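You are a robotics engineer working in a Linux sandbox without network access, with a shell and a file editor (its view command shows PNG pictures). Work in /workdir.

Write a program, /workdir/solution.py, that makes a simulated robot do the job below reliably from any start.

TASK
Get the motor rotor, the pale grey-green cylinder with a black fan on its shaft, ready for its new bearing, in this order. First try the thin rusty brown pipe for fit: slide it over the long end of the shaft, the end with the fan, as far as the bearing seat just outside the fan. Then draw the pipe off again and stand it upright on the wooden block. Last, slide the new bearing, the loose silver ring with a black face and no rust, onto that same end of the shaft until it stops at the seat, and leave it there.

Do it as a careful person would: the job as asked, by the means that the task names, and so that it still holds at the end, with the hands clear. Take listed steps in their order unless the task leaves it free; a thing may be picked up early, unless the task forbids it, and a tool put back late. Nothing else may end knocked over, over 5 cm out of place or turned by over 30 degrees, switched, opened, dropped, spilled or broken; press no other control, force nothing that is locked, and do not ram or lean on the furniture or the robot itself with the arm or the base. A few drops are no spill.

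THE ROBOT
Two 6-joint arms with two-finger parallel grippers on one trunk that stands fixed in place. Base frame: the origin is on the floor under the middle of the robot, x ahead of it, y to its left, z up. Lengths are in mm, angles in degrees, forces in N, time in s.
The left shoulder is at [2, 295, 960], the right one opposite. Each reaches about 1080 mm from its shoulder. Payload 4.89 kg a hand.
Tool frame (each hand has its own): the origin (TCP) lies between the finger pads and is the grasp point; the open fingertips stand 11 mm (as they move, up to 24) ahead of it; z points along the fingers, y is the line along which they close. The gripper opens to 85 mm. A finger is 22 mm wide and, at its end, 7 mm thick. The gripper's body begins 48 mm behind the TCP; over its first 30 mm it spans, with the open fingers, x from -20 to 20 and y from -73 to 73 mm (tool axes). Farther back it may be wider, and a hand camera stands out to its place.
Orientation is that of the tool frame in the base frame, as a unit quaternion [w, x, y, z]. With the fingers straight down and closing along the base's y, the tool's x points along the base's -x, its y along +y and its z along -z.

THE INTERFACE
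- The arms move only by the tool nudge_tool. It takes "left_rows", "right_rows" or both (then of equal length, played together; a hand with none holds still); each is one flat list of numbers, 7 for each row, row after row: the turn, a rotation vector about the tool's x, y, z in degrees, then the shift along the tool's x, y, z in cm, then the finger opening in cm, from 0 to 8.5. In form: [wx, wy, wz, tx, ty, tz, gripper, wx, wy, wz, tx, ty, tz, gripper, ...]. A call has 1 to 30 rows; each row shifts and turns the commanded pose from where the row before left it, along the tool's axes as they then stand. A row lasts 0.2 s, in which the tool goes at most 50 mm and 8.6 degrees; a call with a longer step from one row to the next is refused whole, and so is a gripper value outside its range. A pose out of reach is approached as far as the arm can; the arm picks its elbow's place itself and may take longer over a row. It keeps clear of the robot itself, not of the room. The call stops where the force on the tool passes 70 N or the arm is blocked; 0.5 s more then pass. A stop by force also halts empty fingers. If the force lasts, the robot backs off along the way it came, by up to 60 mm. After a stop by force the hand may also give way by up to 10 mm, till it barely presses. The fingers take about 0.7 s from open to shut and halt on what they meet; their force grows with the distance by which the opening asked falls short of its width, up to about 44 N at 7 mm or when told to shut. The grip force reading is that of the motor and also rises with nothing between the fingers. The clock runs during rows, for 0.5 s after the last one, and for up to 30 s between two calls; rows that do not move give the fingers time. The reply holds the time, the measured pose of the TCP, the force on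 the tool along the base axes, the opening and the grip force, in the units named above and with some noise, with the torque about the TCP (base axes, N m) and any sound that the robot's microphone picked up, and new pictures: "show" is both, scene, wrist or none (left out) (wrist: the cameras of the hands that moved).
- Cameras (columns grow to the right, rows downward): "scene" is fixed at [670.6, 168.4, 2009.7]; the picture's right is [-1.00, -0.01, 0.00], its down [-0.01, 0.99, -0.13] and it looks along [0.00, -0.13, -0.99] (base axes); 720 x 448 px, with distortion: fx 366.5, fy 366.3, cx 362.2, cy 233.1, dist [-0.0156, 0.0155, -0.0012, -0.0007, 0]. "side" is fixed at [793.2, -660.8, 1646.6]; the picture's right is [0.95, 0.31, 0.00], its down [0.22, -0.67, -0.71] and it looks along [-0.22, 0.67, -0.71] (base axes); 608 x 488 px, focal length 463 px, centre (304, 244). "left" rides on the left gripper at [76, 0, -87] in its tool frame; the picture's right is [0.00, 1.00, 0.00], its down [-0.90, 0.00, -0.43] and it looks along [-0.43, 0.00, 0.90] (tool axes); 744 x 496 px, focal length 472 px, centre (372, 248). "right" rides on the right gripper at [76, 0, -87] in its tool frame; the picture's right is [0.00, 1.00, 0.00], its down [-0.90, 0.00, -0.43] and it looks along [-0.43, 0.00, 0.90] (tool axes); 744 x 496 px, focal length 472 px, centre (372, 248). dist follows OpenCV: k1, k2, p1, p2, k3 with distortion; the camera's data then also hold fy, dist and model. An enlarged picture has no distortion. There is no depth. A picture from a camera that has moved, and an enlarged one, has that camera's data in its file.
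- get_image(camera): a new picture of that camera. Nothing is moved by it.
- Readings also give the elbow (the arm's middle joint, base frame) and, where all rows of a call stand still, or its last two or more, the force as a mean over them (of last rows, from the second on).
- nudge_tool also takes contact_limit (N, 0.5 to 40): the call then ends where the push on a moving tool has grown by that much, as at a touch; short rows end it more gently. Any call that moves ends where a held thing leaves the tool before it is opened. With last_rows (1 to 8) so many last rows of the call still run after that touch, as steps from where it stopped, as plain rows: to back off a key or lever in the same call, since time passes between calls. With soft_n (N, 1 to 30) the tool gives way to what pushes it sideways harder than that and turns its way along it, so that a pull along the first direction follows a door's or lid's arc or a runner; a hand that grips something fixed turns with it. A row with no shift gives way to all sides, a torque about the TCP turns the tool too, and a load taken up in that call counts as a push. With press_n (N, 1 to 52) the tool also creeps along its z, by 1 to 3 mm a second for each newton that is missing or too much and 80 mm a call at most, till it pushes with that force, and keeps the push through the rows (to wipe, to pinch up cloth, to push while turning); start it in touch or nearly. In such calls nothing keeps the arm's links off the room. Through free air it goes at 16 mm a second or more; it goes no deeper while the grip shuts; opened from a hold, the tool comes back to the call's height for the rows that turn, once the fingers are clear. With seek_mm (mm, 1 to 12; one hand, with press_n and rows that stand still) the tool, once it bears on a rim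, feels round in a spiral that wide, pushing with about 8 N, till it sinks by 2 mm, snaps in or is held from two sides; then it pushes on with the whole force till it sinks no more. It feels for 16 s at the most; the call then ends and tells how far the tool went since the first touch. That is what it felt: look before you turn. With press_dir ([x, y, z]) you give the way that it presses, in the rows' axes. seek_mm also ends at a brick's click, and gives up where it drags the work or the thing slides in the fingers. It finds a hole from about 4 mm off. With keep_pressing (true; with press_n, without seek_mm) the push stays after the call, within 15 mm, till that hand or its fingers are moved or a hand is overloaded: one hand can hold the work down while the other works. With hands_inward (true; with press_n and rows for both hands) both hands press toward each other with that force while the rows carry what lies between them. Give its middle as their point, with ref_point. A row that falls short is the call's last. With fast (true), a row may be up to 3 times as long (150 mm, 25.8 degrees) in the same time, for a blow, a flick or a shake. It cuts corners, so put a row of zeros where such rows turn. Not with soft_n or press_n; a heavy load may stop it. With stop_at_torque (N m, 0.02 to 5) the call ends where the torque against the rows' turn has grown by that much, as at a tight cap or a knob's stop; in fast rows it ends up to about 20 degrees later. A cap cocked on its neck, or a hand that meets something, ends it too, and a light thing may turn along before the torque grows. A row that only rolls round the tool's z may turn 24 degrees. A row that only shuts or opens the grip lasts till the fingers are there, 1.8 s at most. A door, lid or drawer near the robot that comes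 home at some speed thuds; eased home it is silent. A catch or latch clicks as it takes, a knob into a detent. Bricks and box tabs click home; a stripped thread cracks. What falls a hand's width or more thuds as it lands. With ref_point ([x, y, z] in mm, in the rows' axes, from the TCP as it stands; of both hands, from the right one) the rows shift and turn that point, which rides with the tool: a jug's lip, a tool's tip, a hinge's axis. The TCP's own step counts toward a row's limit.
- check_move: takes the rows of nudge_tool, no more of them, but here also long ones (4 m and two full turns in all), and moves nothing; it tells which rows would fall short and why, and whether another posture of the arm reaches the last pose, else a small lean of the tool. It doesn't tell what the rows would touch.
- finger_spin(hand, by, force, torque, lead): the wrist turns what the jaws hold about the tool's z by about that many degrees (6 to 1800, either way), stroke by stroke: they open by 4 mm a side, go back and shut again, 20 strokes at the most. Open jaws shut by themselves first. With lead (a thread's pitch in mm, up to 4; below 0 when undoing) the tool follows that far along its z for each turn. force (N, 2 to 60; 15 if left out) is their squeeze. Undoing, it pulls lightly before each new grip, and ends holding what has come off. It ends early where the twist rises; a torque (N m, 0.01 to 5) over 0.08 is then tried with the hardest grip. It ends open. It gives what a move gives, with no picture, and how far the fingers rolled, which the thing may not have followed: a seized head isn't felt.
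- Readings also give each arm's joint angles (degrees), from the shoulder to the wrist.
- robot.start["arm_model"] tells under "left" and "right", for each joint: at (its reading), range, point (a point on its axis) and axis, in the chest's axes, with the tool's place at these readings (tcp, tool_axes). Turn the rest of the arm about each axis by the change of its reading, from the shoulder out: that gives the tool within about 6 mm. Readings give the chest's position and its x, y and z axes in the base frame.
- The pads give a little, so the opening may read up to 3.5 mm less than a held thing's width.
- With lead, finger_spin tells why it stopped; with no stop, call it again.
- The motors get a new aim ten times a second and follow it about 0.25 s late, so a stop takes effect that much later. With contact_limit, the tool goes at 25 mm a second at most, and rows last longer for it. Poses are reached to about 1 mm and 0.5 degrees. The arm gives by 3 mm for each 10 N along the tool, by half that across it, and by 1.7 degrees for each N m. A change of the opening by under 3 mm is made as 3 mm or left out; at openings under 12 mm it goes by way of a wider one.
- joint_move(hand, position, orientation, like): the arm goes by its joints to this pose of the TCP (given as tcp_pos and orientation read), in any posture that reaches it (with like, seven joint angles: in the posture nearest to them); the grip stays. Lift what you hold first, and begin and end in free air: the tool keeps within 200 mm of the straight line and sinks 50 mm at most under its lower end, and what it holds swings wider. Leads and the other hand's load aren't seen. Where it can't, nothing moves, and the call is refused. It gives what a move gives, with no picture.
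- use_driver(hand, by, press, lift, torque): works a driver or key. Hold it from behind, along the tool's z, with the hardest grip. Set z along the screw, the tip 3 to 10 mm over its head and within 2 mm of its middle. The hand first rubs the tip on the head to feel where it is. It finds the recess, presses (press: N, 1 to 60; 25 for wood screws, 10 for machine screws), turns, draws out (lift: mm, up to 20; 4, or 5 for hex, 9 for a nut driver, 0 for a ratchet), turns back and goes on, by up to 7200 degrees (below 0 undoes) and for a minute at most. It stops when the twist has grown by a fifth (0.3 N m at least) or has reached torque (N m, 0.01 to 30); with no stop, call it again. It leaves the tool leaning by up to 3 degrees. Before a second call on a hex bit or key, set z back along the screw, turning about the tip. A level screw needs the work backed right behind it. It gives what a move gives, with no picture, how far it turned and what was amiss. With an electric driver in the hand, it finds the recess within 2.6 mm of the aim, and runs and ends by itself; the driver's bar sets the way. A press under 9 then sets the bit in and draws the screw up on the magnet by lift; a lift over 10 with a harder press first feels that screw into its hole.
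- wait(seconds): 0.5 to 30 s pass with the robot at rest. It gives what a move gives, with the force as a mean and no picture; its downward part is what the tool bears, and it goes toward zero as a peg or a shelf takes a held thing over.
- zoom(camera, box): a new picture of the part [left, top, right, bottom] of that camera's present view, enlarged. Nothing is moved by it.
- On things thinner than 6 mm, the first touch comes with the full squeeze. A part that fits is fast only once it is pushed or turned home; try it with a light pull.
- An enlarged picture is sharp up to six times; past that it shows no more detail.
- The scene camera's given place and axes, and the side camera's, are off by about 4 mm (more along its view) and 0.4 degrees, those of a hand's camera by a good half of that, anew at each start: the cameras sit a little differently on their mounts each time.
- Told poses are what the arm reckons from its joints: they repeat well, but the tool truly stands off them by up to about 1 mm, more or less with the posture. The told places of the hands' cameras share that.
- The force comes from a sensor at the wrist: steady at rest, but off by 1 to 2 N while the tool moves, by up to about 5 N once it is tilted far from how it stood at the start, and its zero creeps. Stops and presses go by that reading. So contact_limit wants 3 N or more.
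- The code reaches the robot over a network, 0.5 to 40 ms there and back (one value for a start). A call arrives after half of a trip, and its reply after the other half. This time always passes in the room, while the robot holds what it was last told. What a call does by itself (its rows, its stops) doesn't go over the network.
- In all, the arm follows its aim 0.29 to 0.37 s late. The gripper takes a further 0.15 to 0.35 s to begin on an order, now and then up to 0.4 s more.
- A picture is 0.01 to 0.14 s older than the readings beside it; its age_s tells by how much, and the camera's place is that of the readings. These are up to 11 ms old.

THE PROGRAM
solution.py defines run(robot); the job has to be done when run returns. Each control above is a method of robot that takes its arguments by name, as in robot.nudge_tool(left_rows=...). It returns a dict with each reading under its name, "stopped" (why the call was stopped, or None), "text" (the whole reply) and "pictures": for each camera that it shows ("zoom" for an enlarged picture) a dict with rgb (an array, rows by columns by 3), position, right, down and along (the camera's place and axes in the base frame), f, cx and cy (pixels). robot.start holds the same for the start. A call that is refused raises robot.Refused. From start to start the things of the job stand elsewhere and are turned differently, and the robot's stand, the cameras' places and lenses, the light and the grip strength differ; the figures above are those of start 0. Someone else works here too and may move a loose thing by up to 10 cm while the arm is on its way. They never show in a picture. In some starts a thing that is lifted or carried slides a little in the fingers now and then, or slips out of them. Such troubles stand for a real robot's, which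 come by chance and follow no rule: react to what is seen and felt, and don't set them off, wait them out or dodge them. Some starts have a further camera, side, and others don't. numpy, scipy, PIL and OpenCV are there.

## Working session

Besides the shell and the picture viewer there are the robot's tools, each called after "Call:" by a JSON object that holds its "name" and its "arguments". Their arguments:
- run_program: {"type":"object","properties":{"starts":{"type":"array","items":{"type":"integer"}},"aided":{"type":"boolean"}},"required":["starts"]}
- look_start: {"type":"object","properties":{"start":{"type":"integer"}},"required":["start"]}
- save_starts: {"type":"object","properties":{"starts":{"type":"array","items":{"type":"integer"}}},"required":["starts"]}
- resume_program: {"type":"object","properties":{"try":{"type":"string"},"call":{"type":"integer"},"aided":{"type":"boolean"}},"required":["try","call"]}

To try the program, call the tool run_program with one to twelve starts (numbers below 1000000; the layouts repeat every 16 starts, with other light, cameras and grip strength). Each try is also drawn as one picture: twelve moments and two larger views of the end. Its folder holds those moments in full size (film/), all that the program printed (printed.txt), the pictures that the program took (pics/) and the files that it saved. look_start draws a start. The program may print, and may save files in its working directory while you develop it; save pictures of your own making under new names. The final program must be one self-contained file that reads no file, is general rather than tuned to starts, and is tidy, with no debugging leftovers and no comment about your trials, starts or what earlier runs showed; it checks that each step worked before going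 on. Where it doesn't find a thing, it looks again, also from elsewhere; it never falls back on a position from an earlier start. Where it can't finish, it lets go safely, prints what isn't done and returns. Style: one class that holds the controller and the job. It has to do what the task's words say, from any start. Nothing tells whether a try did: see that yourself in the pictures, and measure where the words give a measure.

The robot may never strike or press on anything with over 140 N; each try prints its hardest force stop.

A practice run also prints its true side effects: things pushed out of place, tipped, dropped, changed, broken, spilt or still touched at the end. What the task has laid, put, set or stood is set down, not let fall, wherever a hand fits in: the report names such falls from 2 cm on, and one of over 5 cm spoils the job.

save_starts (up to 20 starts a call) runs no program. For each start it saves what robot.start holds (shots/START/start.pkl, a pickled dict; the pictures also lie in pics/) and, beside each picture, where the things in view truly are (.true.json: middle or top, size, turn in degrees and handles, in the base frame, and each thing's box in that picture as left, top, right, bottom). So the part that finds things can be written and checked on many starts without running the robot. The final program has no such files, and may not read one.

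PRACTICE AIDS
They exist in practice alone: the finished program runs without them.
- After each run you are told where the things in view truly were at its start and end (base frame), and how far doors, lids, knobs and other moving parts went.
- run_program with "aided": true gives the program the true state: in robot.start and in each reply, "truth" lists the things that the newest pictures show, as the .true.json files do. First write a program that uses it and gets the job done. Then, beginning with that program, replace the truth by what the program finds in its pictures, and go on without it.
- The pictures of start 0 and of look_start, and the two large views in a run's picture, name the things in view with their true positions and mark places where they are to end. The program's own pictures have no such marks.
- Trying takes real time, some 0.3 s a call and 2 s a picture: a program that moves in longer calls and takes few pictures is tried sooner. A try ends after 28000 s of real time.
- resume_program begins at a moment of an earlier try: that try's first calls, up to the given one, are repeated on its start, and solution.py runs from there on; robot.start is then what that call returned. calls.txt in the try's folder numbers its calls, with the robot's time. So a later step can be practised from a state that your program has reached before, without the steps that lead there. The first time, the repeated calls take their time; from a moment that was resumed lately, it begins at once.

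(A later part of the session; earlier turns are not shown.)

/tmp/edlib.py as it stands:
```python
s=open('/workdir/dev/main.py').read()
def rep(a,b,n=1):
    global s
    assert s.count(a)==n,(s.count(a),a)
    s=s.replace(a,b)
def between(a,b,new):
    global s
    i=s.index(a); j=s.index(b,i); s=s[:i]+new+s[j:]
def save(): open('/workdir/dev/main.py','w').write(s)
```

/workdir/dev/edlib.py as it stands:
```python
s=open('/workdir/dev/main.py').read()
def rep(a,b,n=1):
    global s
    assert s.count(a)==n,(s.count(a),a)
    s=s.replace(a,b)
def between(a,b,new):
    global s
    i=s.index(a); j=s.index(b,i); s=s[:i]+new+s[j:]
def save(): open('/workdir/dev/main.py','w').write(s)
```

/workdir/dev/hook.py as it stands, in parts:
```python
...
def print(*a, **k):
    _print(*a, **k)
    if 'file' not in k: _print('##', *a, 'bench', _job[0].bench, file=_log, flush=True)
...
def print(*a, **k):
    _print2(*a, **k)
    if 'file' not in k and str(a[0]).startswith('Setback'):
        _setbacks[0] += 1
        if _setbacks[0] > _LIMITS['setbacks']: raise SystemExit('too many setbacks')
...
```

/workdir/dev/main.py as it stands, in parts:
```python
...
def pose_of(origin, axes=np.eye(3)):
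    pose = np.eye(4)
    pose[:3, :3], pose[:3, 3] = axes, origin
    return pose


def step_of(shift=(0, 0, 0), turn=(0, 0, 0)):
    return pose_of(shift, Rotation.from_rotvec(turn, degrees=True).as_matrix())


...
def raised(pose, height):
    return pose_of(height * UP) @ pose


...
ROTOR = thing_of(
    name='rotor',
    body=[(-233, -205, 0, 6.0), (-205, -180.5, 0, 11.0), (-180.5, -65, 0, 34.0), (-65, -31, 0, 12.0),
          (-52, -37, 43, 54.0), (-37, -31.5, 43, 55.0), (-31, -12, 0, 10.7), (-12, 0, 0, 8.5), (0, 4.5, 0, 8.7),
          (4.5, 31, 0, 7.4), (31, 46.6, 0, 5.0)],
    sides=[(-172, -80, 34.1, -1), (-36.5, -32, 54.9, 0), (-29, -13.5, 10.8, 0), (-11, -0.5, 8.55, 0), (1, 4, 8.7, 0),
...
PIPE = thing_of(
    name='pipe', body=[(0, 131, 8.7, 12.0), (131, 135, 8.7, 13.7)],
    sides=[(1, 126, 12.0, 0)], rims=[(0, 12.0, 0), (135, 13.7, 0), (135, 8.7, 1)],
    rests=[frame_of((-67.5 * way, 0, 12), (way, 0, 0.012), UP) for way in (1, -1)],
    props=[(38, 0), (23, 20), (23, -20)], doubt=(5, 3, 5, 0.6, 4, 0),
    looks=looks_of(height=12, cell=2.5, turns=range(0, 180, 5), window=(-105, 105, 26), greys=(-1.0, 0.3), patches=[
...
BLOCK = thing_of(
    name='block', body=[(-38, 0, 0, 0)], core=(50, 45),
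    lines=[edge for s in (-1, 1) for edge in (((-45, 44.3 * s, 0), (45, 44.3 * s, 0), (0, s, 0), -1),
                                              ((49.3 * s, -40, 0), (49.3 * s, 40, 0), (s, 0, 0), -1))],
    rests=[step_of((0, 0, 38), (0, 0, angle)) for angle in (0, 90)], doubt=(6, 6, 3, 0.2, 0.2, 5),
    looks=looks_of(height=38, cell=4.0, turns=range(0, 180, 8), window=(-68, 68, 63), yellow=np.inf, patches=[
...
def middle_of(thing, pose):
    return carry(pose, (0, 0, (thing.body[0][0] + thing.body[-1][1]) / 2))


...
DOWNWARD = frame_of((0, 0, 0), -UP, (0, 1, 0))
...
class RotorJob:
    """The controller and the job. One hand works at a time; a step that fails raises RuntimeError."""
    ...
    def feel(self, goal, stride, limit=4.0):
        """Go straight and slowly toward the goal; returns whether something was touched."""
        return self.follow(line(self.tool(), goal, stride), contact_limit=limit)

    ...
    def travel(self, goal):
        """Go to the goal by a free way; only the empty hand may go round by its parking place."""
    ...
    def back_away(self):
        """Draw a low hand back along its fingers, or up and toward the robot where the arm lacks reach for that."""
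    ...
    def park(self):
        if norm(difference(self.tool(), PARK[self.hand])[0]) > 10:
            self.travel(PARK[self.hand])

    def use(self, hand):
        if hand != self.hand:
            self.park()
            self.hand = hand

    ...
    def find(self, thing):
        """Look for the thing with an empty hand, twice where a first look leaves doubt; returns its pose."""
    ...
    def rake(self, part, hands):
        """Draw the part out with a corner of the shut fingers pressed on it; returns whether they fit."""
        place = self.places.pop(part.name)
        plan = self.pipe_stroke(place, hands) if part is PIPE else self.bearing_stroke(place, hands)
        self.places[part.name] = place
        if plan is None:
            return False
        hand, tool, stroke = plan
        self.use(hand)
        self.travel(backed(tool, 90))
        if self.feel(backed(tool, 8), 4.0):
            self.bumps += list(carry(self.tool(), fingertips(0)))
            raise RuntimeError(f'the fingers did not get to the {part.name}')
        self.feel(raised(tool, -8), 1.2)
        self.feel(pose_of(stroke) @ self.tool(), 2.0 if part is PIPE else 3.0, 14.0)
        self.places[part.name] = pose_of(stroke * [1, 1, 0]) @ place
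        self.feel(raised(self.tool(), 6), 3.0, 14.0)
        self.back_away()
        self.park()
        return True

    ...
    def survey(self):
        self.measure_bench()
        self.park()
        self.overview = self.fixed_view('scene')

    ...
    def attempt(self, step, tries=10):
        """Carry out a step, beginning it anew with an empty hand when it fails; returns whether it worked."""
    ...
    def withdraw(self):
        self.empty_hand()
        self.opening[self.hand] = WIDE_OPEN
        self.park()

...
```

```bash
cd /workdir/runs/027_start206; grep -n -v "like" log.txt | cut -c1-215 | sed -n '1,135p'
```

```text
1: 260.3 r travel<measure_bench<survey n=17 at [538.8, -319.9, 1239.6] F=[0.1, 0.4, -0.6] w=85.3 q=[-4, -2, 77, 76, 90, -4] 
2: 264.2 r travel<measure_bench<survey n=11 at [539.6, -140.1, 1239.4] F=[0.4, -0.1, -0.6] w=85.3 q=[16, 8, 67, 75, 90, 16] 
3: 271.4 r travel<park<survey n=19 at [419.9, -480.2, 1239.3] F=[0.5, 0.7, -0.3] w=85.3 q=[-31, -18, 91, 72, 90, -31] 
4:## Done: surveying the bench. bench 859.5
6: 276.4 r travel<look_at<look_at n=20 at [737.2, -299.1, 1109.2] F=[0.0, 0.4, -0.2] w=85.3 q=[-1, 26, 63, 89, 90, -17] 
8:  fit001 block recognise<find<try_pipe s=0.89 at [ 740.  -301.   897.7] z [0.0, -0.0, 1.0] moved [ 1.09 -2.    0.22  0.01 -0.  ]
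9:  fit002 block recognise<find<try_pipe s=0.42 at [ 745. -296.  898.] z [-0.0, -0.0, 1.0] moved [-6.82 -6.25  0.53 -0.    0.  ]
10:  fit003 block recognise<find<try_pipe s=0.86 at [ 739.8 -301.   898.4] z [0.0, -0.0, 1.0] moved [-0.    0.23  0.72  0.   -0.  ]
12: 282.3 r travel<look_at<look_at n=10 at [771.8, -140.2, 1119.5] F=[0.3, 0.0, -0.9] w=85.3 q=[9, 26, 68, 113, 82, -23] 
14:  fit004 rotor recognise<find<put_on_shaft s=0.69 at [ 841.4 -186.8  920.4] z [0.004, -0.987, 0.162] moved [10.8  -2.52  8.24 -0.06 10.1 ]
15:  fit005 rotor recognise<find<put_on_shaft s=0.69 at [ 841.4 -186.8  920.4] z [0.004, -0.987, 0.162] moved [-0.6  -2.61  8.77  0.04  4.18]
16:  fit006 rotor recognise<find<put_on_shaft s=0.69 at [ 841.4 -186.8  920.3] z [0.004, -0.987, 0.162] moved [-11.97  -2.53   8.1    0.06  -1.74]
17:  fit007 rotor recognise<find<put_on_shaft s=0.70 at [ 841.5 -186.8  920.3] z [0.005, -0.987, 0.162] moved [-23.2   -2.29   6.27   0.02  -7.64]
18:  fit008 rotor recognise<find<put_on_shaft s=0.69 at [ 841.6 -186.8  920.1] z [0.005, -0.987, 0.16] moved [-34.12  -1.92   3.27  -0.09 -13.51]
19:  fit009 rotor recognise<find<put_on_shaft s=0.12 at [ 761.2 -139.9  922.3] z [-0.857, -0.489, 0.164] moved [11.43  0.63  1.36 -0.02 -2.26]
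20:  fit010 rotor recognise<find<put_on_shaft s=0.16 at [ 759.7 -143.8  922.7] z [-0.77, -0.617, 0.163] moved [2.93 0.25 5.66 0.02 0.67]
21:  fit011 rotor recognise<find<put_on_shaft s=0.17 at [ 765.1 -150.2  921.7] z [-0.699, -0.696, 0.163] moved [ 0.29 -0.78  5.77  0.04  0.87]
22:  fit012 rotor recognise<find<put_on_shaft s=0.17 at [ 766.4 -151.8  920. ] z [-0.677, -0.717, 0.163] moved [-8.78 -2.37  5.33 -0.03 -3.31]
23:  fit013 rotor recognise<find<put_on_shaft s=0.17 at [ 766.4 -160.   920.7] z [-0.569, -0.806, 0.163] moved [-15.16  -2.62  10.68   0.01  -1.23]
24:  fit014 rotor recognise<find<put_on_shaft s=0.72 at [ 841.3 -186.8  920.7] z [0.003, -0.987, 0.162] moved [-0.1   0.29  0.07 -0.03 -0.06]
25:  fit015 rotor recognise<find<put_on_shaft s=0.71 at [ 841.3 -186.8  920.7] z [0.003, -0.987, 0.163] moved [-0.12  0.31  0.08 -0.02 -0.06]
26:  fit016 rotor recognise<find<put_on_shaft s=0.70 at [ 841.3 -186.8  920.7] z [0.003, -0.987, 0.163] moved [-0.13  0.34  0.09 -0.02 -0.06]
27:  fit017 rotor recognise<find<put_on_shaft s=0.71 at [ 841.3 -186.8  920.6] z [0.003, -0.987, 0.162] moved [-0.13  0.34  0.09 -0.03 -0.07]
28:  fit018 rotor recognise<find<put_on_shaft s=0.70 at [ 841.4 -186.8  920.5] z [0.004, -0.987, 0.161] moved [-0.13  0.34  0.1  -0.04 -0.08]
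30: 292.9 r travel<look_at<look_at n=5 at [737.4, -117.8, 1084.3] F=[0.4, 0.5, -1.0] w=85.3 q=[10, 23, 77, 117, 79, -31] 
32:  fit019 pipe recognise<find<put_on_shaft s=0.60 at [ 814.7 -133.3  871. ] z [-0.188, 0.982, 0.013] moved [ 1.19 -0.38 -9.3  -0.05  0.82]
33:  fit020 pipe recognise<find<put_on_shaft s=0.54 at [788.7  -1.5 874.2] z [0.175, -0.984, 0.011] moved [-3.87  2.58 10.    0.04  0.09]
34:  fit021 pipe recognise<find<put_on_shaft s=0.47 at [621.2 -15.9 871.9] z [0.002, 1.0, 0.012] moved [ 1.33  0.37  1.57  0.   -0.12]
35:  fit022 pipe recognise<find<put_on_shaft s=0.44 at [621.3 118.8 871.8] z [-0.0, -1.0, 0.013] moved [-1.2   0.36 -1.34 -0.03 -0.01]
36:  fit023 pipe recognise<find<put_on_shaft s=0.51 at [ 814.8 -133.6  871.4] z [-0.19, 0.982, 0.013] moved [-0.06  0.43 -0.31 -0.03  0.12]
37:  fit024 pipe recognise<find<put_on_shaft s=0.59 at [788.7  -1.2 874.2] z [0.177, -0.984, 0.011] moved [ 0.04  0.02 -0.36 -0.01  0.08]
38: 315.3 r travel<rake<pick n=11 at [718.6, -67.1, 969.7] F=[1.6, 0.4, -1.7] w=0.0 q=[16, 29, 106, 184, 84, -71] 
39: 320.1 r feel<rake<pick n=21 at [778.4, -41.6, 915.3] F=[1.4, 0.4, -2.1] w=0.0 q=[17, 41, 95, 185, 85, -71] 
40: 322.9 r feel<rake<pick n=11 at [781.2, -38.5, 905.9] F=[0.4, -0.3, 1.3] w=0.0 q=[17, 42, 95, 186, 85, -70] 
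41: 325.3 r feel<rake<pick n=9 at [765.9, -40.7, 900.2] F=[1.3, 0.2, -0.6] w=0.0 q=[17, 42, 98, 188, 85, -70] 
42: 326.4 r feel<rake<pick n=3 at [765.5, -40.7, 905.5] F=[1.1, -0.2, -2.2] w=0.0 q=[17, 41, 98, 188, 85, -70] 
43: 330.1 r feel<back_away<rake n=15 at [716.5, -62.4, 951.8] F=[2.1, 0.0, -2.1] w=0.0 q=[16, 31, 107, 187, 84, -71] 
44: 336.5 r travel<park<rake n=29 at [420.7, -482.3, 1238.0] F=[-0.1, 0.5, -0.3] w=0.0 q=[-31, -19, 91, 73, 90, -32] 
45: 342.9 r travel<look_at<look_at n=24 at [717.7, -134.2, 1086.5] F=[0.7, 0.3, -0.5] w=85.3 q=[9, 20, 81, 117, 78, -34] 
47:  fit025 pipe recognise<find<pick s=0.42 at [ 806.9 -132.1  868.6] z [-0.15, 0.989, 0.007] moved [ 0.55 -2.84 -5.22  0.28 -1.37]
48:  fit026 pipe recognise<find<pick s=0.52 at [785.5   0.9 870.8] z [0.144, -0.99, 0.012] moved [ 1.45 -0.79  5.53 -0.02 -1.73]
49:  fit027 pipe recognise<find<pick s=0.63 at [783.5  -2.4 873.5] z [0.11, -0.99, 0.085] moved [10.7  -0.7   0.31 -4.24 -3.81]
50:  fit028 pipe recognise<find<pick s=0.62 at [785.1   0.9 870.4] z [0.152, -0.988, 0.013] moved [-0.45 -0.36 -0.11 -0.02  0.48]
51:  fit029 pipe recognise<find<pick s=0.64 at [784.3  -1.2 872.2] z [0.114, -0.99, 0.079] moved [ 0.92 -1.22 -1.17  0.36  0.19]
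52: 363.0 r travel<rake<pick n=11 at [716.8, -93.8, 972.9] F=[1.2, 0.0, -1.8] w=0.0 q=[13, 27, 109, 185, 82, -73] 
53: 367.8 r feel<rake<pick n=21 at [773.5, -67.8, 919.1] F=[1.5, 0.2, -1.2] w=0.0 q=[14, 39, 99, 186, 83, -72] 
54: 370.8 r feel<rake<pick n=12 at [777.8, -65.9, 906.7] F=[1.2, 0.6, -0.7] w=0.0 q=[14, 41, 98, 187, 82, -72] 
55: 373.2 r feel<rake<pick n=9 at [762.5, -67.9, 902.8] F=[1.3, -0.1, -1.9] w=0.0 q=[14, 40, 101, 189, 83, -72] 
56: 374.1 r feel<rake<pick n=2 at [762.5, -67.8, 908.9] F=[1.5, 0.6, -2.4] w=0.0 q=[14, 39, 101, 188, 83, -72] 
57: 377.5 r feel<back_away<rake n=14 at [713.7, -89.5, 954.3] F=[1.6, 0.7, -2.1] w=0.0 q=[14, 29, 109, 187, 82, -72] 
58: 383.8 r travel<park<rake n=28 at [419.0, -479.8, 1239.7] F=[0.5, 0.3, -0.2] w=0.0 q=[-31, -19, 91, 73, 90, -31] 
59: 390.2 r travel<look_at<look_at n=24 at [720.7, -144.9, 1089.1] F=[0.5, 0.3, -1.2] w=84.8 q=[7, 20, 79, 114, 76, -45] 
61:  fit030 pipe recognise<find<pick s=0.44 at [ 802.3 -131.5  868.3] z [-0.154, 0.988, 0.006] moved [-1.05 -3.14 -5.44  0.34 -1.14]
62:  fit031 pipe recognise<find<pick s=0.56 at [781.3   0.3 870.4] z [0.146, -0.989, 0.012] moved [ 3.24 -1.14  6.91 -0.01 -1.61]
63:  fit032 pipe recognise<find<pick s=0.62 at [779.   -5.1 875.7] z [0.115, -0.991, 0.075] moved [10.25  3.21  3.49  0.23  0.06]
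64:  fit033 pipe recognise<find<pick s=0.46 at [ 803.1 -132.4  867.9] z [-0.158, 0.987, 0.005] moved [-0.7  -0.42 -0.96  0.05  0.22]
65:  fit034 pipe recognise<find<pick s=0.64 at [781.2   0.6 870.1] z [0.148, -0.989, 0.013] moved [ 0.02 -0.38 -0.33 -0.03  0.14]
66:  fit035 pipe recognise<find<pick s=0.65 at [779.5  -3.8 874.6] z [0.119, -0.991, 0.065] moved [ 0.7  -1.06 -1.33  0.55  0.24]
67: 405.5 r travel<grasp<drag_pipe n=23 at [738.5, -8.5, 944.7] F=[1.0, -0.1, -1.2] w=37.9 q=[25, 36, 84, 148, 102, 104] 
68:  fit036 pipe confirm<grasp<drag_pipe s=0.67 at [780.8   1.3 871.3] z [0.12, -0.991, 0.064] moved [ 0.18 -3.52 -5.1   0.1  -0.03]
69: 407.8 r move<close_on<grasp n=1 at [748.0, -4.4, 935.5] F=[0.5, -0.2, -0.7] w=37.9 q=[25, 38, 82, 148, 102, 104] 
70: 410.8 r feel<close_on<grasp n=12 at [770.9, -4.7, 896.3] F=[1.0, -0.1, -0.7] w=37.9 q=[24, 43, 80, 151, 101, 104] 
71: 412.5 r feel<close_on<grasp n=18 at [770.7, -4.7, 892.2] F=[1.2, 0.2, -0.4] w=37.9 q=[24, 43, 80, 151, 101, 104] STOP stopped in row 6 (right hand): the force on the tool changed
72: 413.3 r move<close_on<grasp n=1 at [770.3, -3.7, 892.4] F=[0.9, -0.6, 1.7] w=37.7 q=[24, 43, 80, 151, 102, 104] 
73: 414.5 r set_fingers<close_on<grasp n=1 at [770.7, -3.1, 891.1] F=[0.8, 0.5, -0.9] w=23.9 q=[25, 44, 80, 152, 102, 104] 
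74: 416.8 r feel<drag_pipe<pick n=7 at [749.2, 8.9, 891.5] F=[1.2, -0.4, -1.0] w=23.9 q=[26, 42, 82, 152, 103, 105] 
75: 418.3 r set_fingers<let_go<drag_pipe n=1 at [749.2, 9.0, 891.9] F=[1.3, 0.3, -1.1] w=30.4 q=[26, 42, 82, 152, 103, 105] 
76: 419.5 r set_fingers<let_go<drag_pipe n=1 at [749.0, 9.1, 892.5] F=[1.1, -0.1, 0.7] w=38.4 q=[26, 42, 82, 152, 103, 105] 
77: 423.1 r feel<back_away<let_go n=15 at [713.1, 9.1, 951.9] F=[1.3, 0.1, -1.3] w=38.4 q=[28, 34, 86, 148, 104, 106] 
78: 426.4 r travel<look_at<look_at n=10 at [697.0, 8.2, 1090.1] F=[0.7, 0.1, -1.1] w=85.3 q=[30, 36, 54, 97, 109, 70] 
80:  fit037 pipe recognise<find<pick s=0.43 at [ 778.7 -120.2  873. ] z [-0.163, 0.987, 0.011] moved [-10.18   1.46  -0.81   0.08   4.4 ]
81:  fit038 pipe recognise<find<pick s=0.51 at [757.2  12.9 871.9] z [0.183, -0.983, 0.014] moved [ 0.41  0.39  1.44 -0.09  5.57]
82:  fit039 pipe recognise<find<pick s=0.21 at [ 656.9 -224.1  869.7] z [0.999, 0.047, 0.011] moved [ 3.93 -1.77 -0.64  0.08  2.72]
83:  fit040 pipe recognise<find<pick s=0.19 at [ 793.3 -222.6  869.3] z [-0.999, 0.032, 0.011] moved [-5.43 -2.23 -0.78  0.04 -1.81]
84:  fit041 pipe recognise<find<pick s=0.55 at [ 628.5 -199.3  918.2] z [1.0, 0.001, 0.022] moved [-11.73   8.86 -15.56  -0.6    0.05]
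85:  fit042 pipe recognise<find<pick s=0.25 at [ 776.5 -200.1  919.4] z [-1.0, -0.002, 0.005] moved [12.49  9.84  2.72  0.39  0.12]
86:  fit043 pipe recognise<find<pick s=0.31 at [ 675.3 -205.1  918.2] z [0.973, -0.108, -0.203] moved [-1.58  7.09 16.27 -7.47 -6.22]
87:  fit044 pipe recognise<find<pick s=0.19 at [ 787.6 -206.3  875. ] z [-0.839, -0.049, 0.542] moved [  2.79   5.1   -1.39 -12.15   2.85]
88:  fit045 pipe recognise<find<pick s=0.14 at [ 644.  -204.9  867.7] z [0.932, -0.049, 0.359] moved [-1.37 -0.84 -6.09 -0.4  -2.79]
89:  fit046 pipe recognise<find<pick s=0.44 at [ 764.  -206.1  915.5] z [-0.993, -0.078, -0.086] moved [  2.54   2.78  12.02 -14.35   4.49]
90:  fit047 pipe recognise<find<pick s=0.51 at [757.9  12.7 870.5] z [0.179, -0.984, 0.023] moved [-2.55 -1.03  0.83  4.08  1.59]
91:  fit048 pipe recognise<find<pick s=0.54 at [ 781.2 -120.3  874.2] z [-0.164, 0.986, 0.011] moved [-2.45  1.28 -0.5   0.    0.06]
92:  fit049 pipe recognise<find<pick s=0.73 at [760.3  12.9 872.2] z [0.161, -0.987, 0.013] moved [ 3.05  0.3   0.55  0.05 -1.29]
93:  fit050 pipe recognise<find<pick s=0.69 at [760.6  12.8 871.8] z [0.16, -0.987, 0.013] moved [ 2.96 -0.19  0.37 -0.07 -1.24]
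94: 440.8 r travel<grasp<drag_pipe n=9 at [751.2, 11.8, 946.1] F=[0.3, 0.3, -0.5] w=37.9 q=[28, 49, 51, 102, 107, 109] 
95:  fit051 pipe confirm<grasp<drag_pipe s=0.19 at [754.4  19.  869.7] z [0.201, -0.98, 0.017] moved [-5.11 -1.73 -7.02  0.06  2.3 ]
96:## Setback: the pipe is not seen where it should be. bench 859.5
97: 446.0 r feel<back_away<empty_hand n=15 at [739.6, 29.7, 1013.5] F=[0.5, 0.2, -0.3] w=37.9 q=[29, 48, 43, 92, 107, 110] 
98: 451.0 r travel<look_at<look_at n=18 at [745.4, -288.5, 1109.7] F=[0.4, 0.6, 0.1] w=85.3 q=[0, 27, 61, 88, 90, 117] 
100:  fit052 block recognise<find<try_pipe s=0.89 at [ 741.  -299.9  897.7] z [-0.0, -0.0, 1.0] moved [-2.89 -1.3   0.25 -0.   -0.  ]
101:  fit053 block recognise<find<try_pipe s=0.42 at [ 736.  -294.9  897.5] z [0.0, 0.0, 1.0] moved [ 3.86 -1.91 -0.01  0.   -0.  ]
102:  fit054 block recognise<find<try_pipe s=0.89 at [ 741.  -299.9  898. ] z [-0.005, -0.004, 1.0] moved [ 1.1  -1.21 -0.44 -0.27 -0.21]
103:  fit055 block recognise<find<try_pipe s=0.86 at [ 741.  -299.8  898.2] z [0.0, -0.0, 1.0] moved [ 0.16 -0.03  0.5   0.   -0.  ]
104:  fit056 block recognise<find<try_pipe s=0.83 at [ 741.1 -299.7  898.5] z [0.002, -0.006, 1.0] moved [ 0.15 -0.07  0.52  0.38 -0.11]
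105: 459.5 r travel<look_at<look_at n=23 at [749.4, -113.8, 1119.0] F=[0.8, -0.3, -1.1] w=85.3 q=[14, 24, 71, 116, 90, 1] 
107:  fit057 rotor recognise<find<put_on_shaft s=0.18 at [ 810.3 -163.8  918.4] z [-0.439, -0.884, 0.163] moved [ 0.97 -1.51 -9.71  0.02 -0.41]
108:  fit058 rotor recognise<find<put_on_shaft s=0.17 at [ 816.8 -160.7  918.2] z [-0.25, -0.955, 0.163] moved [ -3.53  -0.83 -15.13   0.01   5.27]
109:  fit059 rotor recognise<find<put_on_shaft s=0.69 at [ 841.4 -187.1  920.6] z [0.007, -0.987, 0.159] moved [17.87 -1.51  3.87 -0.05 14.21]
110:  fit060 rotor recognise<find<put_on_shaft s=0.70 at [ 841.4 -187.2  920.6] z [0.006, -0.987, 0.16] moved [ 6.92 -1.73  5.17  0.08  8.26]
111:  fit061 rotor recognise<find<put_on_shaft s=0.69 at [ 841.4 -187.2  920.6] z [0.006, -0.987, 0.161] moved [-4.1  -1.79  5.32  0.14  2.32]
112:  fit062 rotor recognise<find<put_on_shaft s=0.69 at [ 841.5 -187.2  920.5] z [0.006, -0.987, 0.161] moved [-22.29  -2.85  11.32   0.14   2.32]
113:  fit063 rotor recognise<find<put_on_shaft s=0.68 at [ 841.6 -187.2  920.4] z [0.006, -0.987, 0.16] moved [-33.77  -2.46   8.41   0.15  -3.59]
114:  fit064 rotor recognise<find<put_on_shaft s=0.24 at [ 862.8 -183.4  917.9] z [0.141, -0.976, 0.164] moved [-23.33  -4.35   3.92  -0.02  -1.78]
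115:  fit065 rotor recognise<find<put_on_shaft s=0.22 at [ 901.1 -183.6  926.1] z [0.362, -0.918, 0.162] moved [ 2.57  2.58 12.86  0.02  5.42]
116:  fit066 rotor recognise<find<put_on_shaft s=0.26 at [ 916.7 -174.9  924.5] z [0.451, -0.877, 0.163] moved [ 8.63  1.38 10.03 -0.    5.16]
117:  fit067 rotor recognise<find<put_on_shaft s=0.69 at [ 841.5 -187.2  920.5] z [0.007, -0.987, 0.159] moved [ 0.2  -0.21  0.29  0.21  0.25]
118:  fit068 rotor recognise<find<put_on_shaft s=0.68 at [ 841.4 -187.2  920.6] z [0.007, -0.987, 0.159] moved [ 0.06 -0.06  0.08  0.03  0.01]
119:  fit069 rotor recognise<find<put_on_shaft s=0.69 at [ 841.4 -187.3  920.6] z [0.006, -0.987, 0.159] moved [ 0.03 -0.04  0.08  0.05  0.01]
120:  fit070 rotor recognise<find<put_on_shaft s=0.68 at [ 841.4 -187.3  920.6] z [0.006, -0.987, 0.16] moved [-0.01  0.01  0.09  0.06  0.01]
121:  fit071 rotor recognise<find<put_on_shaft s=0.68 at [ 841.4 -187.3  920.6] z [0.006, -0.987, 0.16] moved [-0.06  0.06  0.1   0.06  0.  ]
122:  fit072 rotor recognise<find<put_on_shaft s=0.68 at [ 841.4 -187.3  920.6] z [0.006, -0.987, 0.159] moved [-0.12  0.15  0.11  0.06 -0.  ]
123:  fit073 rotor recognise<find<put_on_shaft s=0.67 at [ 841.5 -187.2  920.5] z [0.008, -0.987, 0.158] moved [-0.02  0.02  0.06  0.05  0.01]
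124: 469.8 r travel<look_at<look_at n=6 at [685.2, -86.3, 1084.8] F=[1.0, -0.4, -0.3] w=85.3 q=[17, 18, 84, 123, 89, -4] 
126:  fit074 pipe recognise<find<put_on_shaft s=0.58 at [771.1 -40.8 868.5] z [-0.212, 0.977, 0.006] moved [-0.99 -3.07  1.69  0.37  2.23]
127:  fit075 pipe recognise<find<put_on_shaft s=0.68 at [741.8  90.7 870.3] z [0.201, -0.98, 0.013] moved [-5.   -1.18 -1.4  -0.09  1.59]
128:  fit076 pipe recognise<find<put_on_shaft s=0.13 at [712.9 -62.3 870.7] z [0.869, 0.494, 0.011] moved [ 0.87 -0.78 -1.96  0.07  4.61]
129:  fit077 pipe recognise<find<put_on_shaft s=0.13 at [833.7  -6.8 870.8] z [-0.939, -0.343, 0.011] moved [-0.09 -0.77  4.05  0.08 -4.95]
130:  fit078 pipe recognise<find<put_on_shaft s=0.13 at [772.1  34.2 871.2] z [-0.621, 0.784, 0.011] moved [ 1.29 -0.26 -1.26  0.06  3.36]
131:  fit079 pipe recognise<find<put_on_shaft s=0.09 at [692.6 149.9 871.6] z [0.586, -0.81, 0.012] moved [ 0.01  0.15 -4.12 -0.02  0.9 ]
132:  fit080 pipe recognise<find<put_on_shaft s=0.25 at [770.3   8.3 878.2] z [0.237, -0.963, 0.129] moved [ 9.85  4.69  6.21 -6.02  5.37]
133:  fit081 pipe recognise<find<put_on_shaft s=0.46 at [771.5 -40.9 868.6] z [-0.216, 0.976, 0.005] moved [-0.38  0.15 -0.1   0.01  0.23]
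134:  fit082 pipe recognise<find<put_on_shaft s=0.73 at [741.7  90.8 870.4] z [0.203, -0.979, 0.015] moved [-0.09  0.13 -0.09 -0.07  0.13]
135: 476.8 r travel<look_at<look_at n=7 at [693.1, -43.6, 1083.8] F=[0.8, -0.3, -0.9] w=85.3 q=[17, 23, 78, 117, 80, -30] 
137:  fit083 pipe recognise<find<put_on_shaft s=0.54 at [770.5 -41.3 868.8] z [-0.209, 0.978, 0.005] moved [-6.25 -2.68  1.85  0.42  2.06]
138:  fit084 pipe recognise<find<put_on_shaft s=0.65 at [741.7  90.5 870.4] z [0.202, -0.979, 0.013] moved [ 0.81 -1.08 -1.71 -0.05  1.67]
139:  fit085 pipe recognise<find<put_on_shaft s=0.28 at [771.8   6.2 876.6] z [0.244, -0.966, 0.084] moved [10.69  2.97  8.54 -3.42  5.4 ]
140:  fit086 pipe recognise<find<put_on_shaft s=0.46 at [771.  -41.2 868.6] z [-0.213, 0.977, 0.004] moved [-0.58 -0.25  0.02  0.03  0.22]
141:  fit087 pipe recognise<find<put_on_shaft s=0.72 at [741.7  90.6 870.4] z [0.203, -0.979, 0.014] moved [ 0.04 -0.05 -0.07 -0.09  0.07]
142: 483.9 r travel<grasp<pick n=11 at [753.7, -13.5, 939.5] F=[0.2, 0.4, -0.1] w=38.4 q=[12, 40, 72, 120, 61, -90] 
143:  fit088 pipe confirm<grasp<pick s=0.74 at [741.6  90.1 871.5] z [0.204, -0.979, 0.015] moved [-0.06  1.18  0.49 -0.01  0.04]
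144: 486.2 r move<close_on<grasp n=1 at [753.9, -7.4, 934.5] F=[1.2, 0.2, 0.1] w=38.4 q=[12, 41, 72, 120, 61, -89] 
145: 489.2 r feel<close_on<grasp n=12 at [755.5, 16.1, 895.3] F=[0.6, 0.3, 0.3] w=38.4 q=[14, 45, 71, 124, 61, -88] 
146: 491.4 r feel<close_on<grasp n=18 at [755.9, 16.2, 888.3] F=[0.7, -0.1, 0.5] w=38.4 q=[14, 45, 71, 125, 61, -88] STOP stopped in row 8 (right hand): the force on the tool changed
147: 492.2 r move<close_on<grasp n=1 at [754.3, 15.7, 890.4] F=[1.2, 0.8, 0.0] w=38.4 q=[14, 45, 72, 126, 61, -87] 
148: 493.4 r set_fingers<close_on<grasp n=1 at [754.4, 15.6, 889.3] F=[1.2, 0.9, 0.2] w=23.9 q=[14, 45, 72, 126, 61, -87] 
```

```bash
cd /workdir/dev; cat > e42.py <<'E'
from edlib import *
rep("self.feel(raised(tool, -8), 1.2)","self.feel(raised(tool, -14), 1.2)")
save()
E
python3 e42.py
cat > wedge.py <<'E'


# ---- test prelude: pushes the pipe against the rotor before the job
_LIMITS.update(setbacks=9, looks=48)
_rake = RotorJob.rake
def rake(self, part, hands):
    print('RAKE from', (middle_of(part, self.places[part.name]) - self.places['rotor'][:3, 3] * [1, 1, 0] - [0, 0, 860]).round(1)); return _rake(self, part, hands)
RotorJob.rake = rake
_drag = RotorJob.drag_pipe
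def drag_pipe(self, hands):
    a = (middle_of(PIPE, self.places['pipe']) - self.places['rotor'][:3, 3] * [1, 1, 0] - [0, 0, 860]).round(1); ok = _drag(self, hands)
    if ok: print('PINCH at', a)
    return ok
RotorJob.drag_pipe = drag_pipe
def run(robot):
    job = RotorJob(robot); job.survey(); job.find(BLOCK); job.find(ROTOR); p = middle_of(PIPE, job.find(PIPE))
    job.use('right'); job.opening['right'] = 0.0
    tool = pose_of((p[0] - 35, p[1] + 10, job.bench + 31)) @ DOWNWARD @ step_of(turn=(0, -12, 0))
    tool = min((tool, pose_of(tool[:3, 3]) @ DOWNWARD @ step_of(turn=(0, 12, 0))), key=lambda t: -t[0, 2])
    job.travel(raised(tool, 70)); job.feel(tool, 4.0); job.feel(pose_of((150, 0, 0)) @ tool, 3.0, 4.0)
    job.feel(pose_of((-15, 0, 0)) @ job.tool(), 3.0, 10.0); job.back_away(); job.park(); del job.places['pipe']
    if job.attempt(job.try_pipe): print('Done: pipe tried')
    job.attempt(job.stand_pipe); job.withdraw()
E
cat main.py hook.py wedge.py > ../solution.py; python3 -m py_compile ../solution.py
```

```text
(no output)
```

Call:
{"name": "run_program", "arguments": {"starts": [0,5,10,13], "aided": true}}

```text
start 0: the program ran to its end; ended at 494 s after 212 calls; force stops 0; side effects: none; picture: runs/028_start0/film.png
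truly, at the start (base frame, mm): steel drift pipe middle [696.0, -67.0, 873.0], turned 0.0 degrees; front bearing seat top [840.0, -185.0, 922.0], turned -90.0 degrees; hardwood block top [740.0, -300.0, 898.0], turned -90.0 degrees; new bearing middle [799.0, 443.0, 866.0], turned -59.0 degrees
truly, at the end (base frame, mm): steel drift pipe middle [733.0, -302.0, 965.0], turned -3.0 degrees; front bearing seat top [840.0, -185.0, 922.0], turned -90.0 degrees; hardwood block top [740.0, -300.0, 898.0], turned -90.0 degrees; new bearing middle [799.0, 443.0, 866.0], turned -59.0 degrees
truly, parts that move: upper puller jaw turns from -6 (shut) to 28 (open) degrees: 21 at the start, 21 to 21 on the way, 21 at the end; front puller jaw turns from -6 (shut) to 28 (open) degrees: -0.3 at the start, -0.3 to -0.3 on the way, -0.3 at the end; puller spindle slides from -60 (shut) to 2 (open) mm: 0 at the start, 0 to 0 on the way, 0 at the end; puller screw turns from -14400 (shut) to 480 (open) degrees: -0 at the start, -0 to -0 on the way, -0 at the end; ratchet lever turns from -25 (shut) to 25 (open) degrees: -25 at the start, -25 to -25 on the way, -25 at the end; new bearing inner race turns from 0 (shut) to 360 (open) degrees: 0 at the start, 0 to 0 on the way, 0 at the end; bearing box lid turns from 0 (shut) to 150 (open) degrees: -0 at the start, -0 to -0 on the way, -0 at the end; rear puller jaw turns from -6 (shut) to 28 (open) degrees: -0 at the start, -0 to -0 on the way, -0 at the end
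RAKE from [-36.9 132.2   9. ]
PINCH at [-48.  127.7  14. ]
PINCH at [-69.6 118.6  12.7]
Setback: the pipe has left the fingers.
PINCH at [-60.6  61.   11.3]
Done: pipe tried

start 5: the program ran to its end; ended at 352 s after 138 calls; force stops 0; side effects: none; picture: runs/028_start5/film.png
truly, at the start (base frame, mm): steel drift pipe middle [746.0, -17.0, 873.0], turned 0.0 degrees; front bearing seat top [890.0, -135.0, 922.0], turned -90.0 degrees; hardwood block top [790.0, -250.0, 898.0], turned -90.0 degrees; new bearing middle [785.0, 459.0, 866.0], turned -164.0 degrees; new bearing inner race middle [785.0, 459.0, 866.0], turned to 0.0 degrees (shut 0.0, open 360.0)
truly, at the end (base frame, mm): steel drift pipe middle [782.0, -250.0, 965.0], turned -70.0 degrees; front bearing seat top [890.0, -135.0, 922.0], turned -91.0 degrees; hardwood block top [790.0, -250.0, 898.0], turned -90.0 degrees; new bearing middle [785.0, 459.0, 866.0], turned -164.0 degrees
truly, parts that move: new bearing inner race turns from 0 (shut) to 360 (open) degrees: 0 at the start, 0 to 0 on the way, 0 at the end; upper puller jaw turns from -6 (shut) to 28 (open) degrees: 21 at the start, 21 to 21 on the way, 21 at the end; front puller jaw turns from -6 (shut) to 28 (open) degrees: -0.3 at the start, -0.3 to -0.3 on the way, -0.3 at the end; puller spindle slides from -60 (shut) to 2 (open) mm: 0 at the start, 0 to 0 on the way, 0 at the end; puller screw turns from -14400 (shut) to 480 (open) degrees: -0 at the start, -0 to -0 on the way, -0 at the end; rear puller jaw turns from -6 (shut) to 28 (open) degrees: -0 at the start, -0 to -0 on the way, -0 at the end
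RAKE from [-36.8 132.3  12.1]
PINCH at [-45.7 131.5  12.2]
Done: pipe tried

start 10: the program ran to its end; ended at 344 s after 126 calls; force stops 0; side effects: none; picture: runs/028_start10/film.png
truly, at the start (base frame, mm): steel drift pipe middle [696.0, -17.0, 873.0], turned 0.0 degrees; front bearing seat top [840.0, -135.0, 922.0], turned -90.0 degrees; hardwood block top [740.0, -250.0, 898.0], turned -90.0 degrees; new bearing middle [702.0, 365.0, 866.0], turned -58.0 degrees; new bearing inner race middle [702.0, 365.0, 866.0], turned to 0.0 degrees (shut 0.0, open 360.0)
truly, at the end (base frame, mm): steel drift pipe middle [731.0, -250.0, 965.0], turned 52.0 degrees; front bearing seat top [840.0, -135.0, 922.0], turned -90.0 degrees; hardwood block top [740.0, -250.0, 898.0], turned -90.0 degrees; new bearing middle [702.0, 365.0, 866.0], turned -58.0 degrees
truly, parts that move: new bearing inner race turns from 0 (shut) to 360 (open) degrees: 0 at the start, 0 to 0 on the way, 0 at the end; upper puller jaw turns from -6 (shut) to 28 (open) degrees: 21 at the start, 21 to 21 on the way, 21 at the end; front puller jaw turns from -6 (shut) to 28 (open) degrees: -0.3 at the start, -0.3 to -0.3 on the way, -0.3 at the end; puller spindle slides from -60 (shut) to 2 (open) mm: 0 at the start, 0 to 0 on the way, 0 at the end; ratchet lever turns from -25 (shut) to 25 (open) degrees: -25 at the start, -25 to -25 on the way, -25 at the end; bearing box lid turns from 0 (shut) to 150 (open) degrees: -0 at the start, -0 to -0 on the way, -0 at the end
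RAKE from [-37.8 130.3  10.6]
RAKE from [-38.2 127.3  11.3]
PINCH at [-42.1 125.2  15.6]
Done: pipe tried

start 13: the program ran to its end; ended at 478 s after 166 calls; force stops 0; side effects: none; picture: runs/028_start13/film.png
truly, at the start (base frame, mm): steel drift pipe middle [696.0, -67.0, 873.0], turned 0.0 degrees; front bearing seat top [840.0, -185.0, 922.0], turned -90.0 degrees; hardwood block top [740.0, -300.0, 898.0], turned -90.0 degrees; new bearing middle [784.0, 430.0, 866.0], turned -27.0 degrees
truly, at the end (base frame, mm): steel drift pipe middle [730.0, -301.0, 965.0], turned -176.0 degrees; front bearing seat top [840.0, -185.0, 922.0], turned -90.0 degrees; hardwood block top [740.0, -300.0, 898.0], turned -90.0 degrees; new bearing middle [784.0, 430.0, 866.0], turned -27.0 degrees
truly, parts that move: upper puller jaw turns from -6 (shut) to 28 (open) degrees: 21 at the start, 21 to 21 on the way, 21 at the end; front puller jaw turns from -6 (shut) to 28 (open) degrees: -0.3 at the start, -0.3 to -0.3 on the way, -0.3 at the end; puller spindle slides from -60 (shut) to 2 (open) mm: 0 at the start, 0 to 0 on the way, 0 at the end; puller screw turns from -14400 (shut) to 480 (open) degrees: -0 at the start, -0 to -0 on the way, -0 at the end; ratchet lever turns from -25 (shut) to 25 (open) degrees: -25 at the start, -25 to -25 on the way, -25 at the end; new bearing inner race turns from 0 (shut) to 360 (open) degrees: 0 at the start, 0 to 0 on the way, 0 at the end
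RAKE from [-36.6 126.   11.7]
RAKE from [-43.  124.4  16.5]
RAKE from [-51.8 122.5  17.8]
RAKE from [-55.3 123.7  16.7]
PINCH at [-61.3 124.3  12.1]
Done: pipe tried
```

```bash
cd /workdir/runs; for n in 0 5 10 13; do echo == $n; grep -E "feel<rake|^## |feel<drag_pipe" 028_start$n/log.txt | cut -c1-150; done
```

```text
== 0
## RAKE from [-36.9 132.2   9. ] bench 860.25
 132.9 r feel<rake<rake n=21 at [781.1, -7.5, 909.2] F=[-0.5, 0.1, -0.7] w=0.0 q=[15, 43, 92, 182, 72, -82] 
 135.0 r feel<rake<rake n=17 at [782.8, -6.4, 906.2] F=[0.1, -0.1, 0.3] w=0.0 q=[15, 44, 92, 182, 72, -82] STOP stopped in row 7 (right hand): the for
 137.4 r feel<rake<rake n=9 at [766.5, -8.5, 902.7] F=[-1.1, -0.3, 2.9] w=0.0 q=[16, 42, 95, 184, 72, -82] 
 138.6 r feel<rake<rake n=3 at [767.4, -8.6, 907.5] F=[-0.1, -0.5, -0.7] w=0.0 q=[16, 42, 94, 183, 72, -82] 
 181.0 r feel<drag_pipe<drag_pipe n=13 at [766.3, -0.1, 890.2] F=[-1.6, -0.4, 2.1] w=24.1 q=[27, 53, 51, 104, 109, 113] STOP stopped in row 8 (right h
## PINCH at [-48.  127.7  14. ] bench 860.25
 218.1 r feel<drag_pipe<drag_pipe n=7 at [744.5, -12.0, 890.3] F=[0.2, 0.9, 0.5] w=24.1 q=[26, 48, 60, 109, 107, 113] 
## PINCH at [-69.6 118.6  12.7] bench 860.25
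## Setback: the pipe has left the fingers. bench 860.25
 346.9 r feel<drag_pipe<drag_pipe n=13 at [748.0, -173.5, 889.8] F=[-1.1, 1.1, 1.1] w=27.9 q=[5, 34, 87, 130, 76, -87] STOP stopped in row 11 (right h
## PINCH at [-60.6  61.   11.3] bench 860.25
## Done: pipe tried bench 860.25
== 5
## RAKE from [-36.8 132.3  12.1] bench 859.5
 174.9 r feel<rake<rake n=21 at [833.5, 39.5, 913.1] F=[-1.3, 1.1, 1.4] w=0.0 q=[15, 50, 75, 167, 61, 86] 
 177.5 r feel<rake<rake n=17 at [834.3, 41.7, 906.5] F=[-1.4, 1.0, 2.8] w=0.0 q=[15, 51, 74, 168, 61, 86] STOP stopped in row 10 (right hand): the for
 180.0 r feel<rake<rake n=9 at [818.3, 40.1, 902.7] F=[-0.5, 0.9, 1.6] w=0.0 q=[15, 50, 78, 170, 62, 86] 
 181.1 r feel<rake<rake n=2 at [818.5, 39.9, 908.7] F=[-1.2, 0.6, 1.1] w=0.0 q=[15, 49, 78, 170, 62, 86] 
 234.0 r feel<drag_pipe<drag_pipe n=13 at [781.4, 58.4, 891.2] F=[0.8, 0.2, 0.8] w=24.0 q=[27, 49, 64, 135, 99, 110] 
## PINCH at [-45.7 131.5  12.2] bench 859.5
## Done: pipe tried bench 859.5
== 10
## RAKE from [-37.8 130.3  10.6] bench 860.25
 134.0 r feel<rake<rake n=21 at [779.6, 41.1, 911.3] F=[-2.4, -0.9, -0.8] w=0.0 q=[19, 45, 87, 180, 75, -79] 
 136.3 r feel<rake<rake n=17 at [781.9, 42.1, 906.3] F=[-2.1, -1.5, 0.8] w=0.0 q=[19, 46, 87, 180, 75, -79] STOP stopped in row 9 (right hand): the fo
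 138.8 r feel<rake<rake n=9 at [765.6, 40.1, 902.8] F=[-2.9, -1.0, 3.6] w=0.0 q=[20, 45, 90, 183, 75, -79] 
 139.8 r feel<rake<rake n=2 at [766.3, 40.3, 907.2] F=[-2.0, -0.8, -1.0] w=0.0 q=[20, 44, 90, 182, 75, -79] 
## RAKE from [-38.2 127.3  11.3] bench 860.25
 187.3 r feel<rake<rake n=21 at [779.3, 37.4, 914.0] F=[-2.5, -1.1, -0.5] w=0.0 q=[19, 45, 88, 180, 75, -79] 
 190.1 r feel<rake<rake n=18 at [781.3, 40.0, 906.3] F=[-1.7, -0.9, 0.3] w=0.0 q=[19, 46, 87, 181, 75, -79] STOP stopped in row 11 (right hand): the f
 192.5 r feel<rake<rake n=9 at [764.7, 37.8, 901.6] F=[-1.9, -1.5, -0.9] w=0.0 q=[20, 45, 90, 183, 76, -79] 
 193.8 r feel<rake<rake n=3 at [764.8, 37.5, 908.2] F=[-1.7, -1.3, -1.0] w=0.0 q=[20, 44, 90, 182, 76, -79] 
 241.7 r feel<drag_pipe<drag_pipe n=13 at [739.7, 59.4, 889.5] F=[2.4, 1.0, 0.0] w=24.0 q=[31, 55, 48, 102, 107, 117] 
## PINCH at [-42.1 125.2  15.6] bench 860.25
## Done: pipe tried bench 860.25
== 13
## RAKE from [-36.6 126.   11.7] bench 860.25
 163.9 r feel<rake<rake n=21 at [781.8, -17.4, 912.5] F=[-0.5, 0.6, -0.9] w=0.0 q=[11, 42, 90, 173, 59, 82] 
 166.6 r feel<rake<rake n=17 at [783.2, -15.2, 905.8] F=[-0.8, 0.7, 0.0] w=0.0 q=[11, 43, 90, 174, 59, 83] STOP stopped in row 11 (right hand): the fo
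 169.0 r feel<rake<rake n=9 at [766.8, -16.5, 901.0] F=[-0.3, 0.9, -1.0] w=0.0 q=[11, 42, 93, 176, 59, 83] 
 170.0 r feel<rake<rake n=2 at [767.1, -17.2, 907.3] F=[-0.5, 0.7, -1.4] w=0.0 q=[11, 42, 93, 175, 59, 83] 
## RAKE from [-43.  124.4  16.5] bench 860.25
 218.7 r feel<rake<rake n=21 at [783.8, -47.2, 918.1] F=[0.2, -1.5, -0.2] w=0.0 q=[31, 58, 44, 92, 138, -10] 
 222.0 r feel<rake<rake n=17 at [784.7, -49.7, 906.1] F=[-0.2, -1.5, 1.3] w=0.0 q=[30, 59, 46, 94, 138, -10] STOP stopped in row 14 (right hand): the 
 224.4 r feel<rake<rake n=9 at [769.0, -50.7, 901.8] F=[0.6, -1.1, -0.3] w=0.0 q=[31, 57, 50, 96, 138, -9] 
 225.4 r feel<rake<rake n=2 at [769.0, -50.8, 908.1] F=[0.3, -1.5, -0.8] w=0.0 q=[31, 56, 50, 95, 138, -10] 
## RAKE from [-51.8 122.5  17.8] bench 860.25
 270.3 r feel<rake<rake n=21 at [771.3, -72.7, 919.6] F=[-0.5, 0.3, -0.7] w=0.0 q=[6, 38, 96, 173, 56, -102] 
 274.3 r feel<rake<rake n=18 at [774.4, -68.4, 905.9] F=[-0.7, 0.7, 0.3] w=0.0 q=[6, 40, 96, 174, 56, -102] STOP stopped in row 17 (right hand): the f
 276.7 r feel<rake<rake n=9 at [758.4, -69.8, 901.8] F=[-0.2, 0.6, -1.0] w=0.0 q=[6, 39, 99, 176, 56, -102] 
 277.7 r feel<rake<rake n=2 at [758.6, -70.0, 907.8] F=[-0.3, 0.7, -1.1] w=0.0 q=[6, 39, 99, 176, 56, -102] 
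## RAKE from [-55.3 123.7  16.7] bench 860.25
 320.8 r feel<rake<rake n=21 at [764.9, -61.7, 918.8] F=[-0.5, -0.1, -1.0] w=0.0 q=[15, 38, 99, 187, 84, -72] 
 324.4 r feel<rake<rake n=18 at [770.1, -60.1, 905.8] F=[-0.8, 0.2, 0.8] w=0.0 q=[15, 40, 99, 189, 83, -72] STOP stopped in row 16 (right hand): the f
 326.8 r feel<rake<rake n=9 at [753.4, -61.5, 900.9] F=[0.0, 0.1, -0.9] w=0.0 q=[15, 40, 102, 191, 83, -71] 
 327.8 r feel<rake<rake n=2 at [753.4, -61.4, 907.3] F=[-0.5, 0.2, -1.3] w=0.0 q=[15, 39, 102, 190, 83, -71] 
 370.4 r feel<drag_pipe<drag_pipe n=7 at [748.9, 6.1, 887.6] F=[0.9, -0.2, -0.4] w=23.9 q=[27, 55, 46, 94, 105, 113] 
## PINCH at [-61.3 124.3  12.1] bench 860.25
## Done: pipe tried bench 860.25
```

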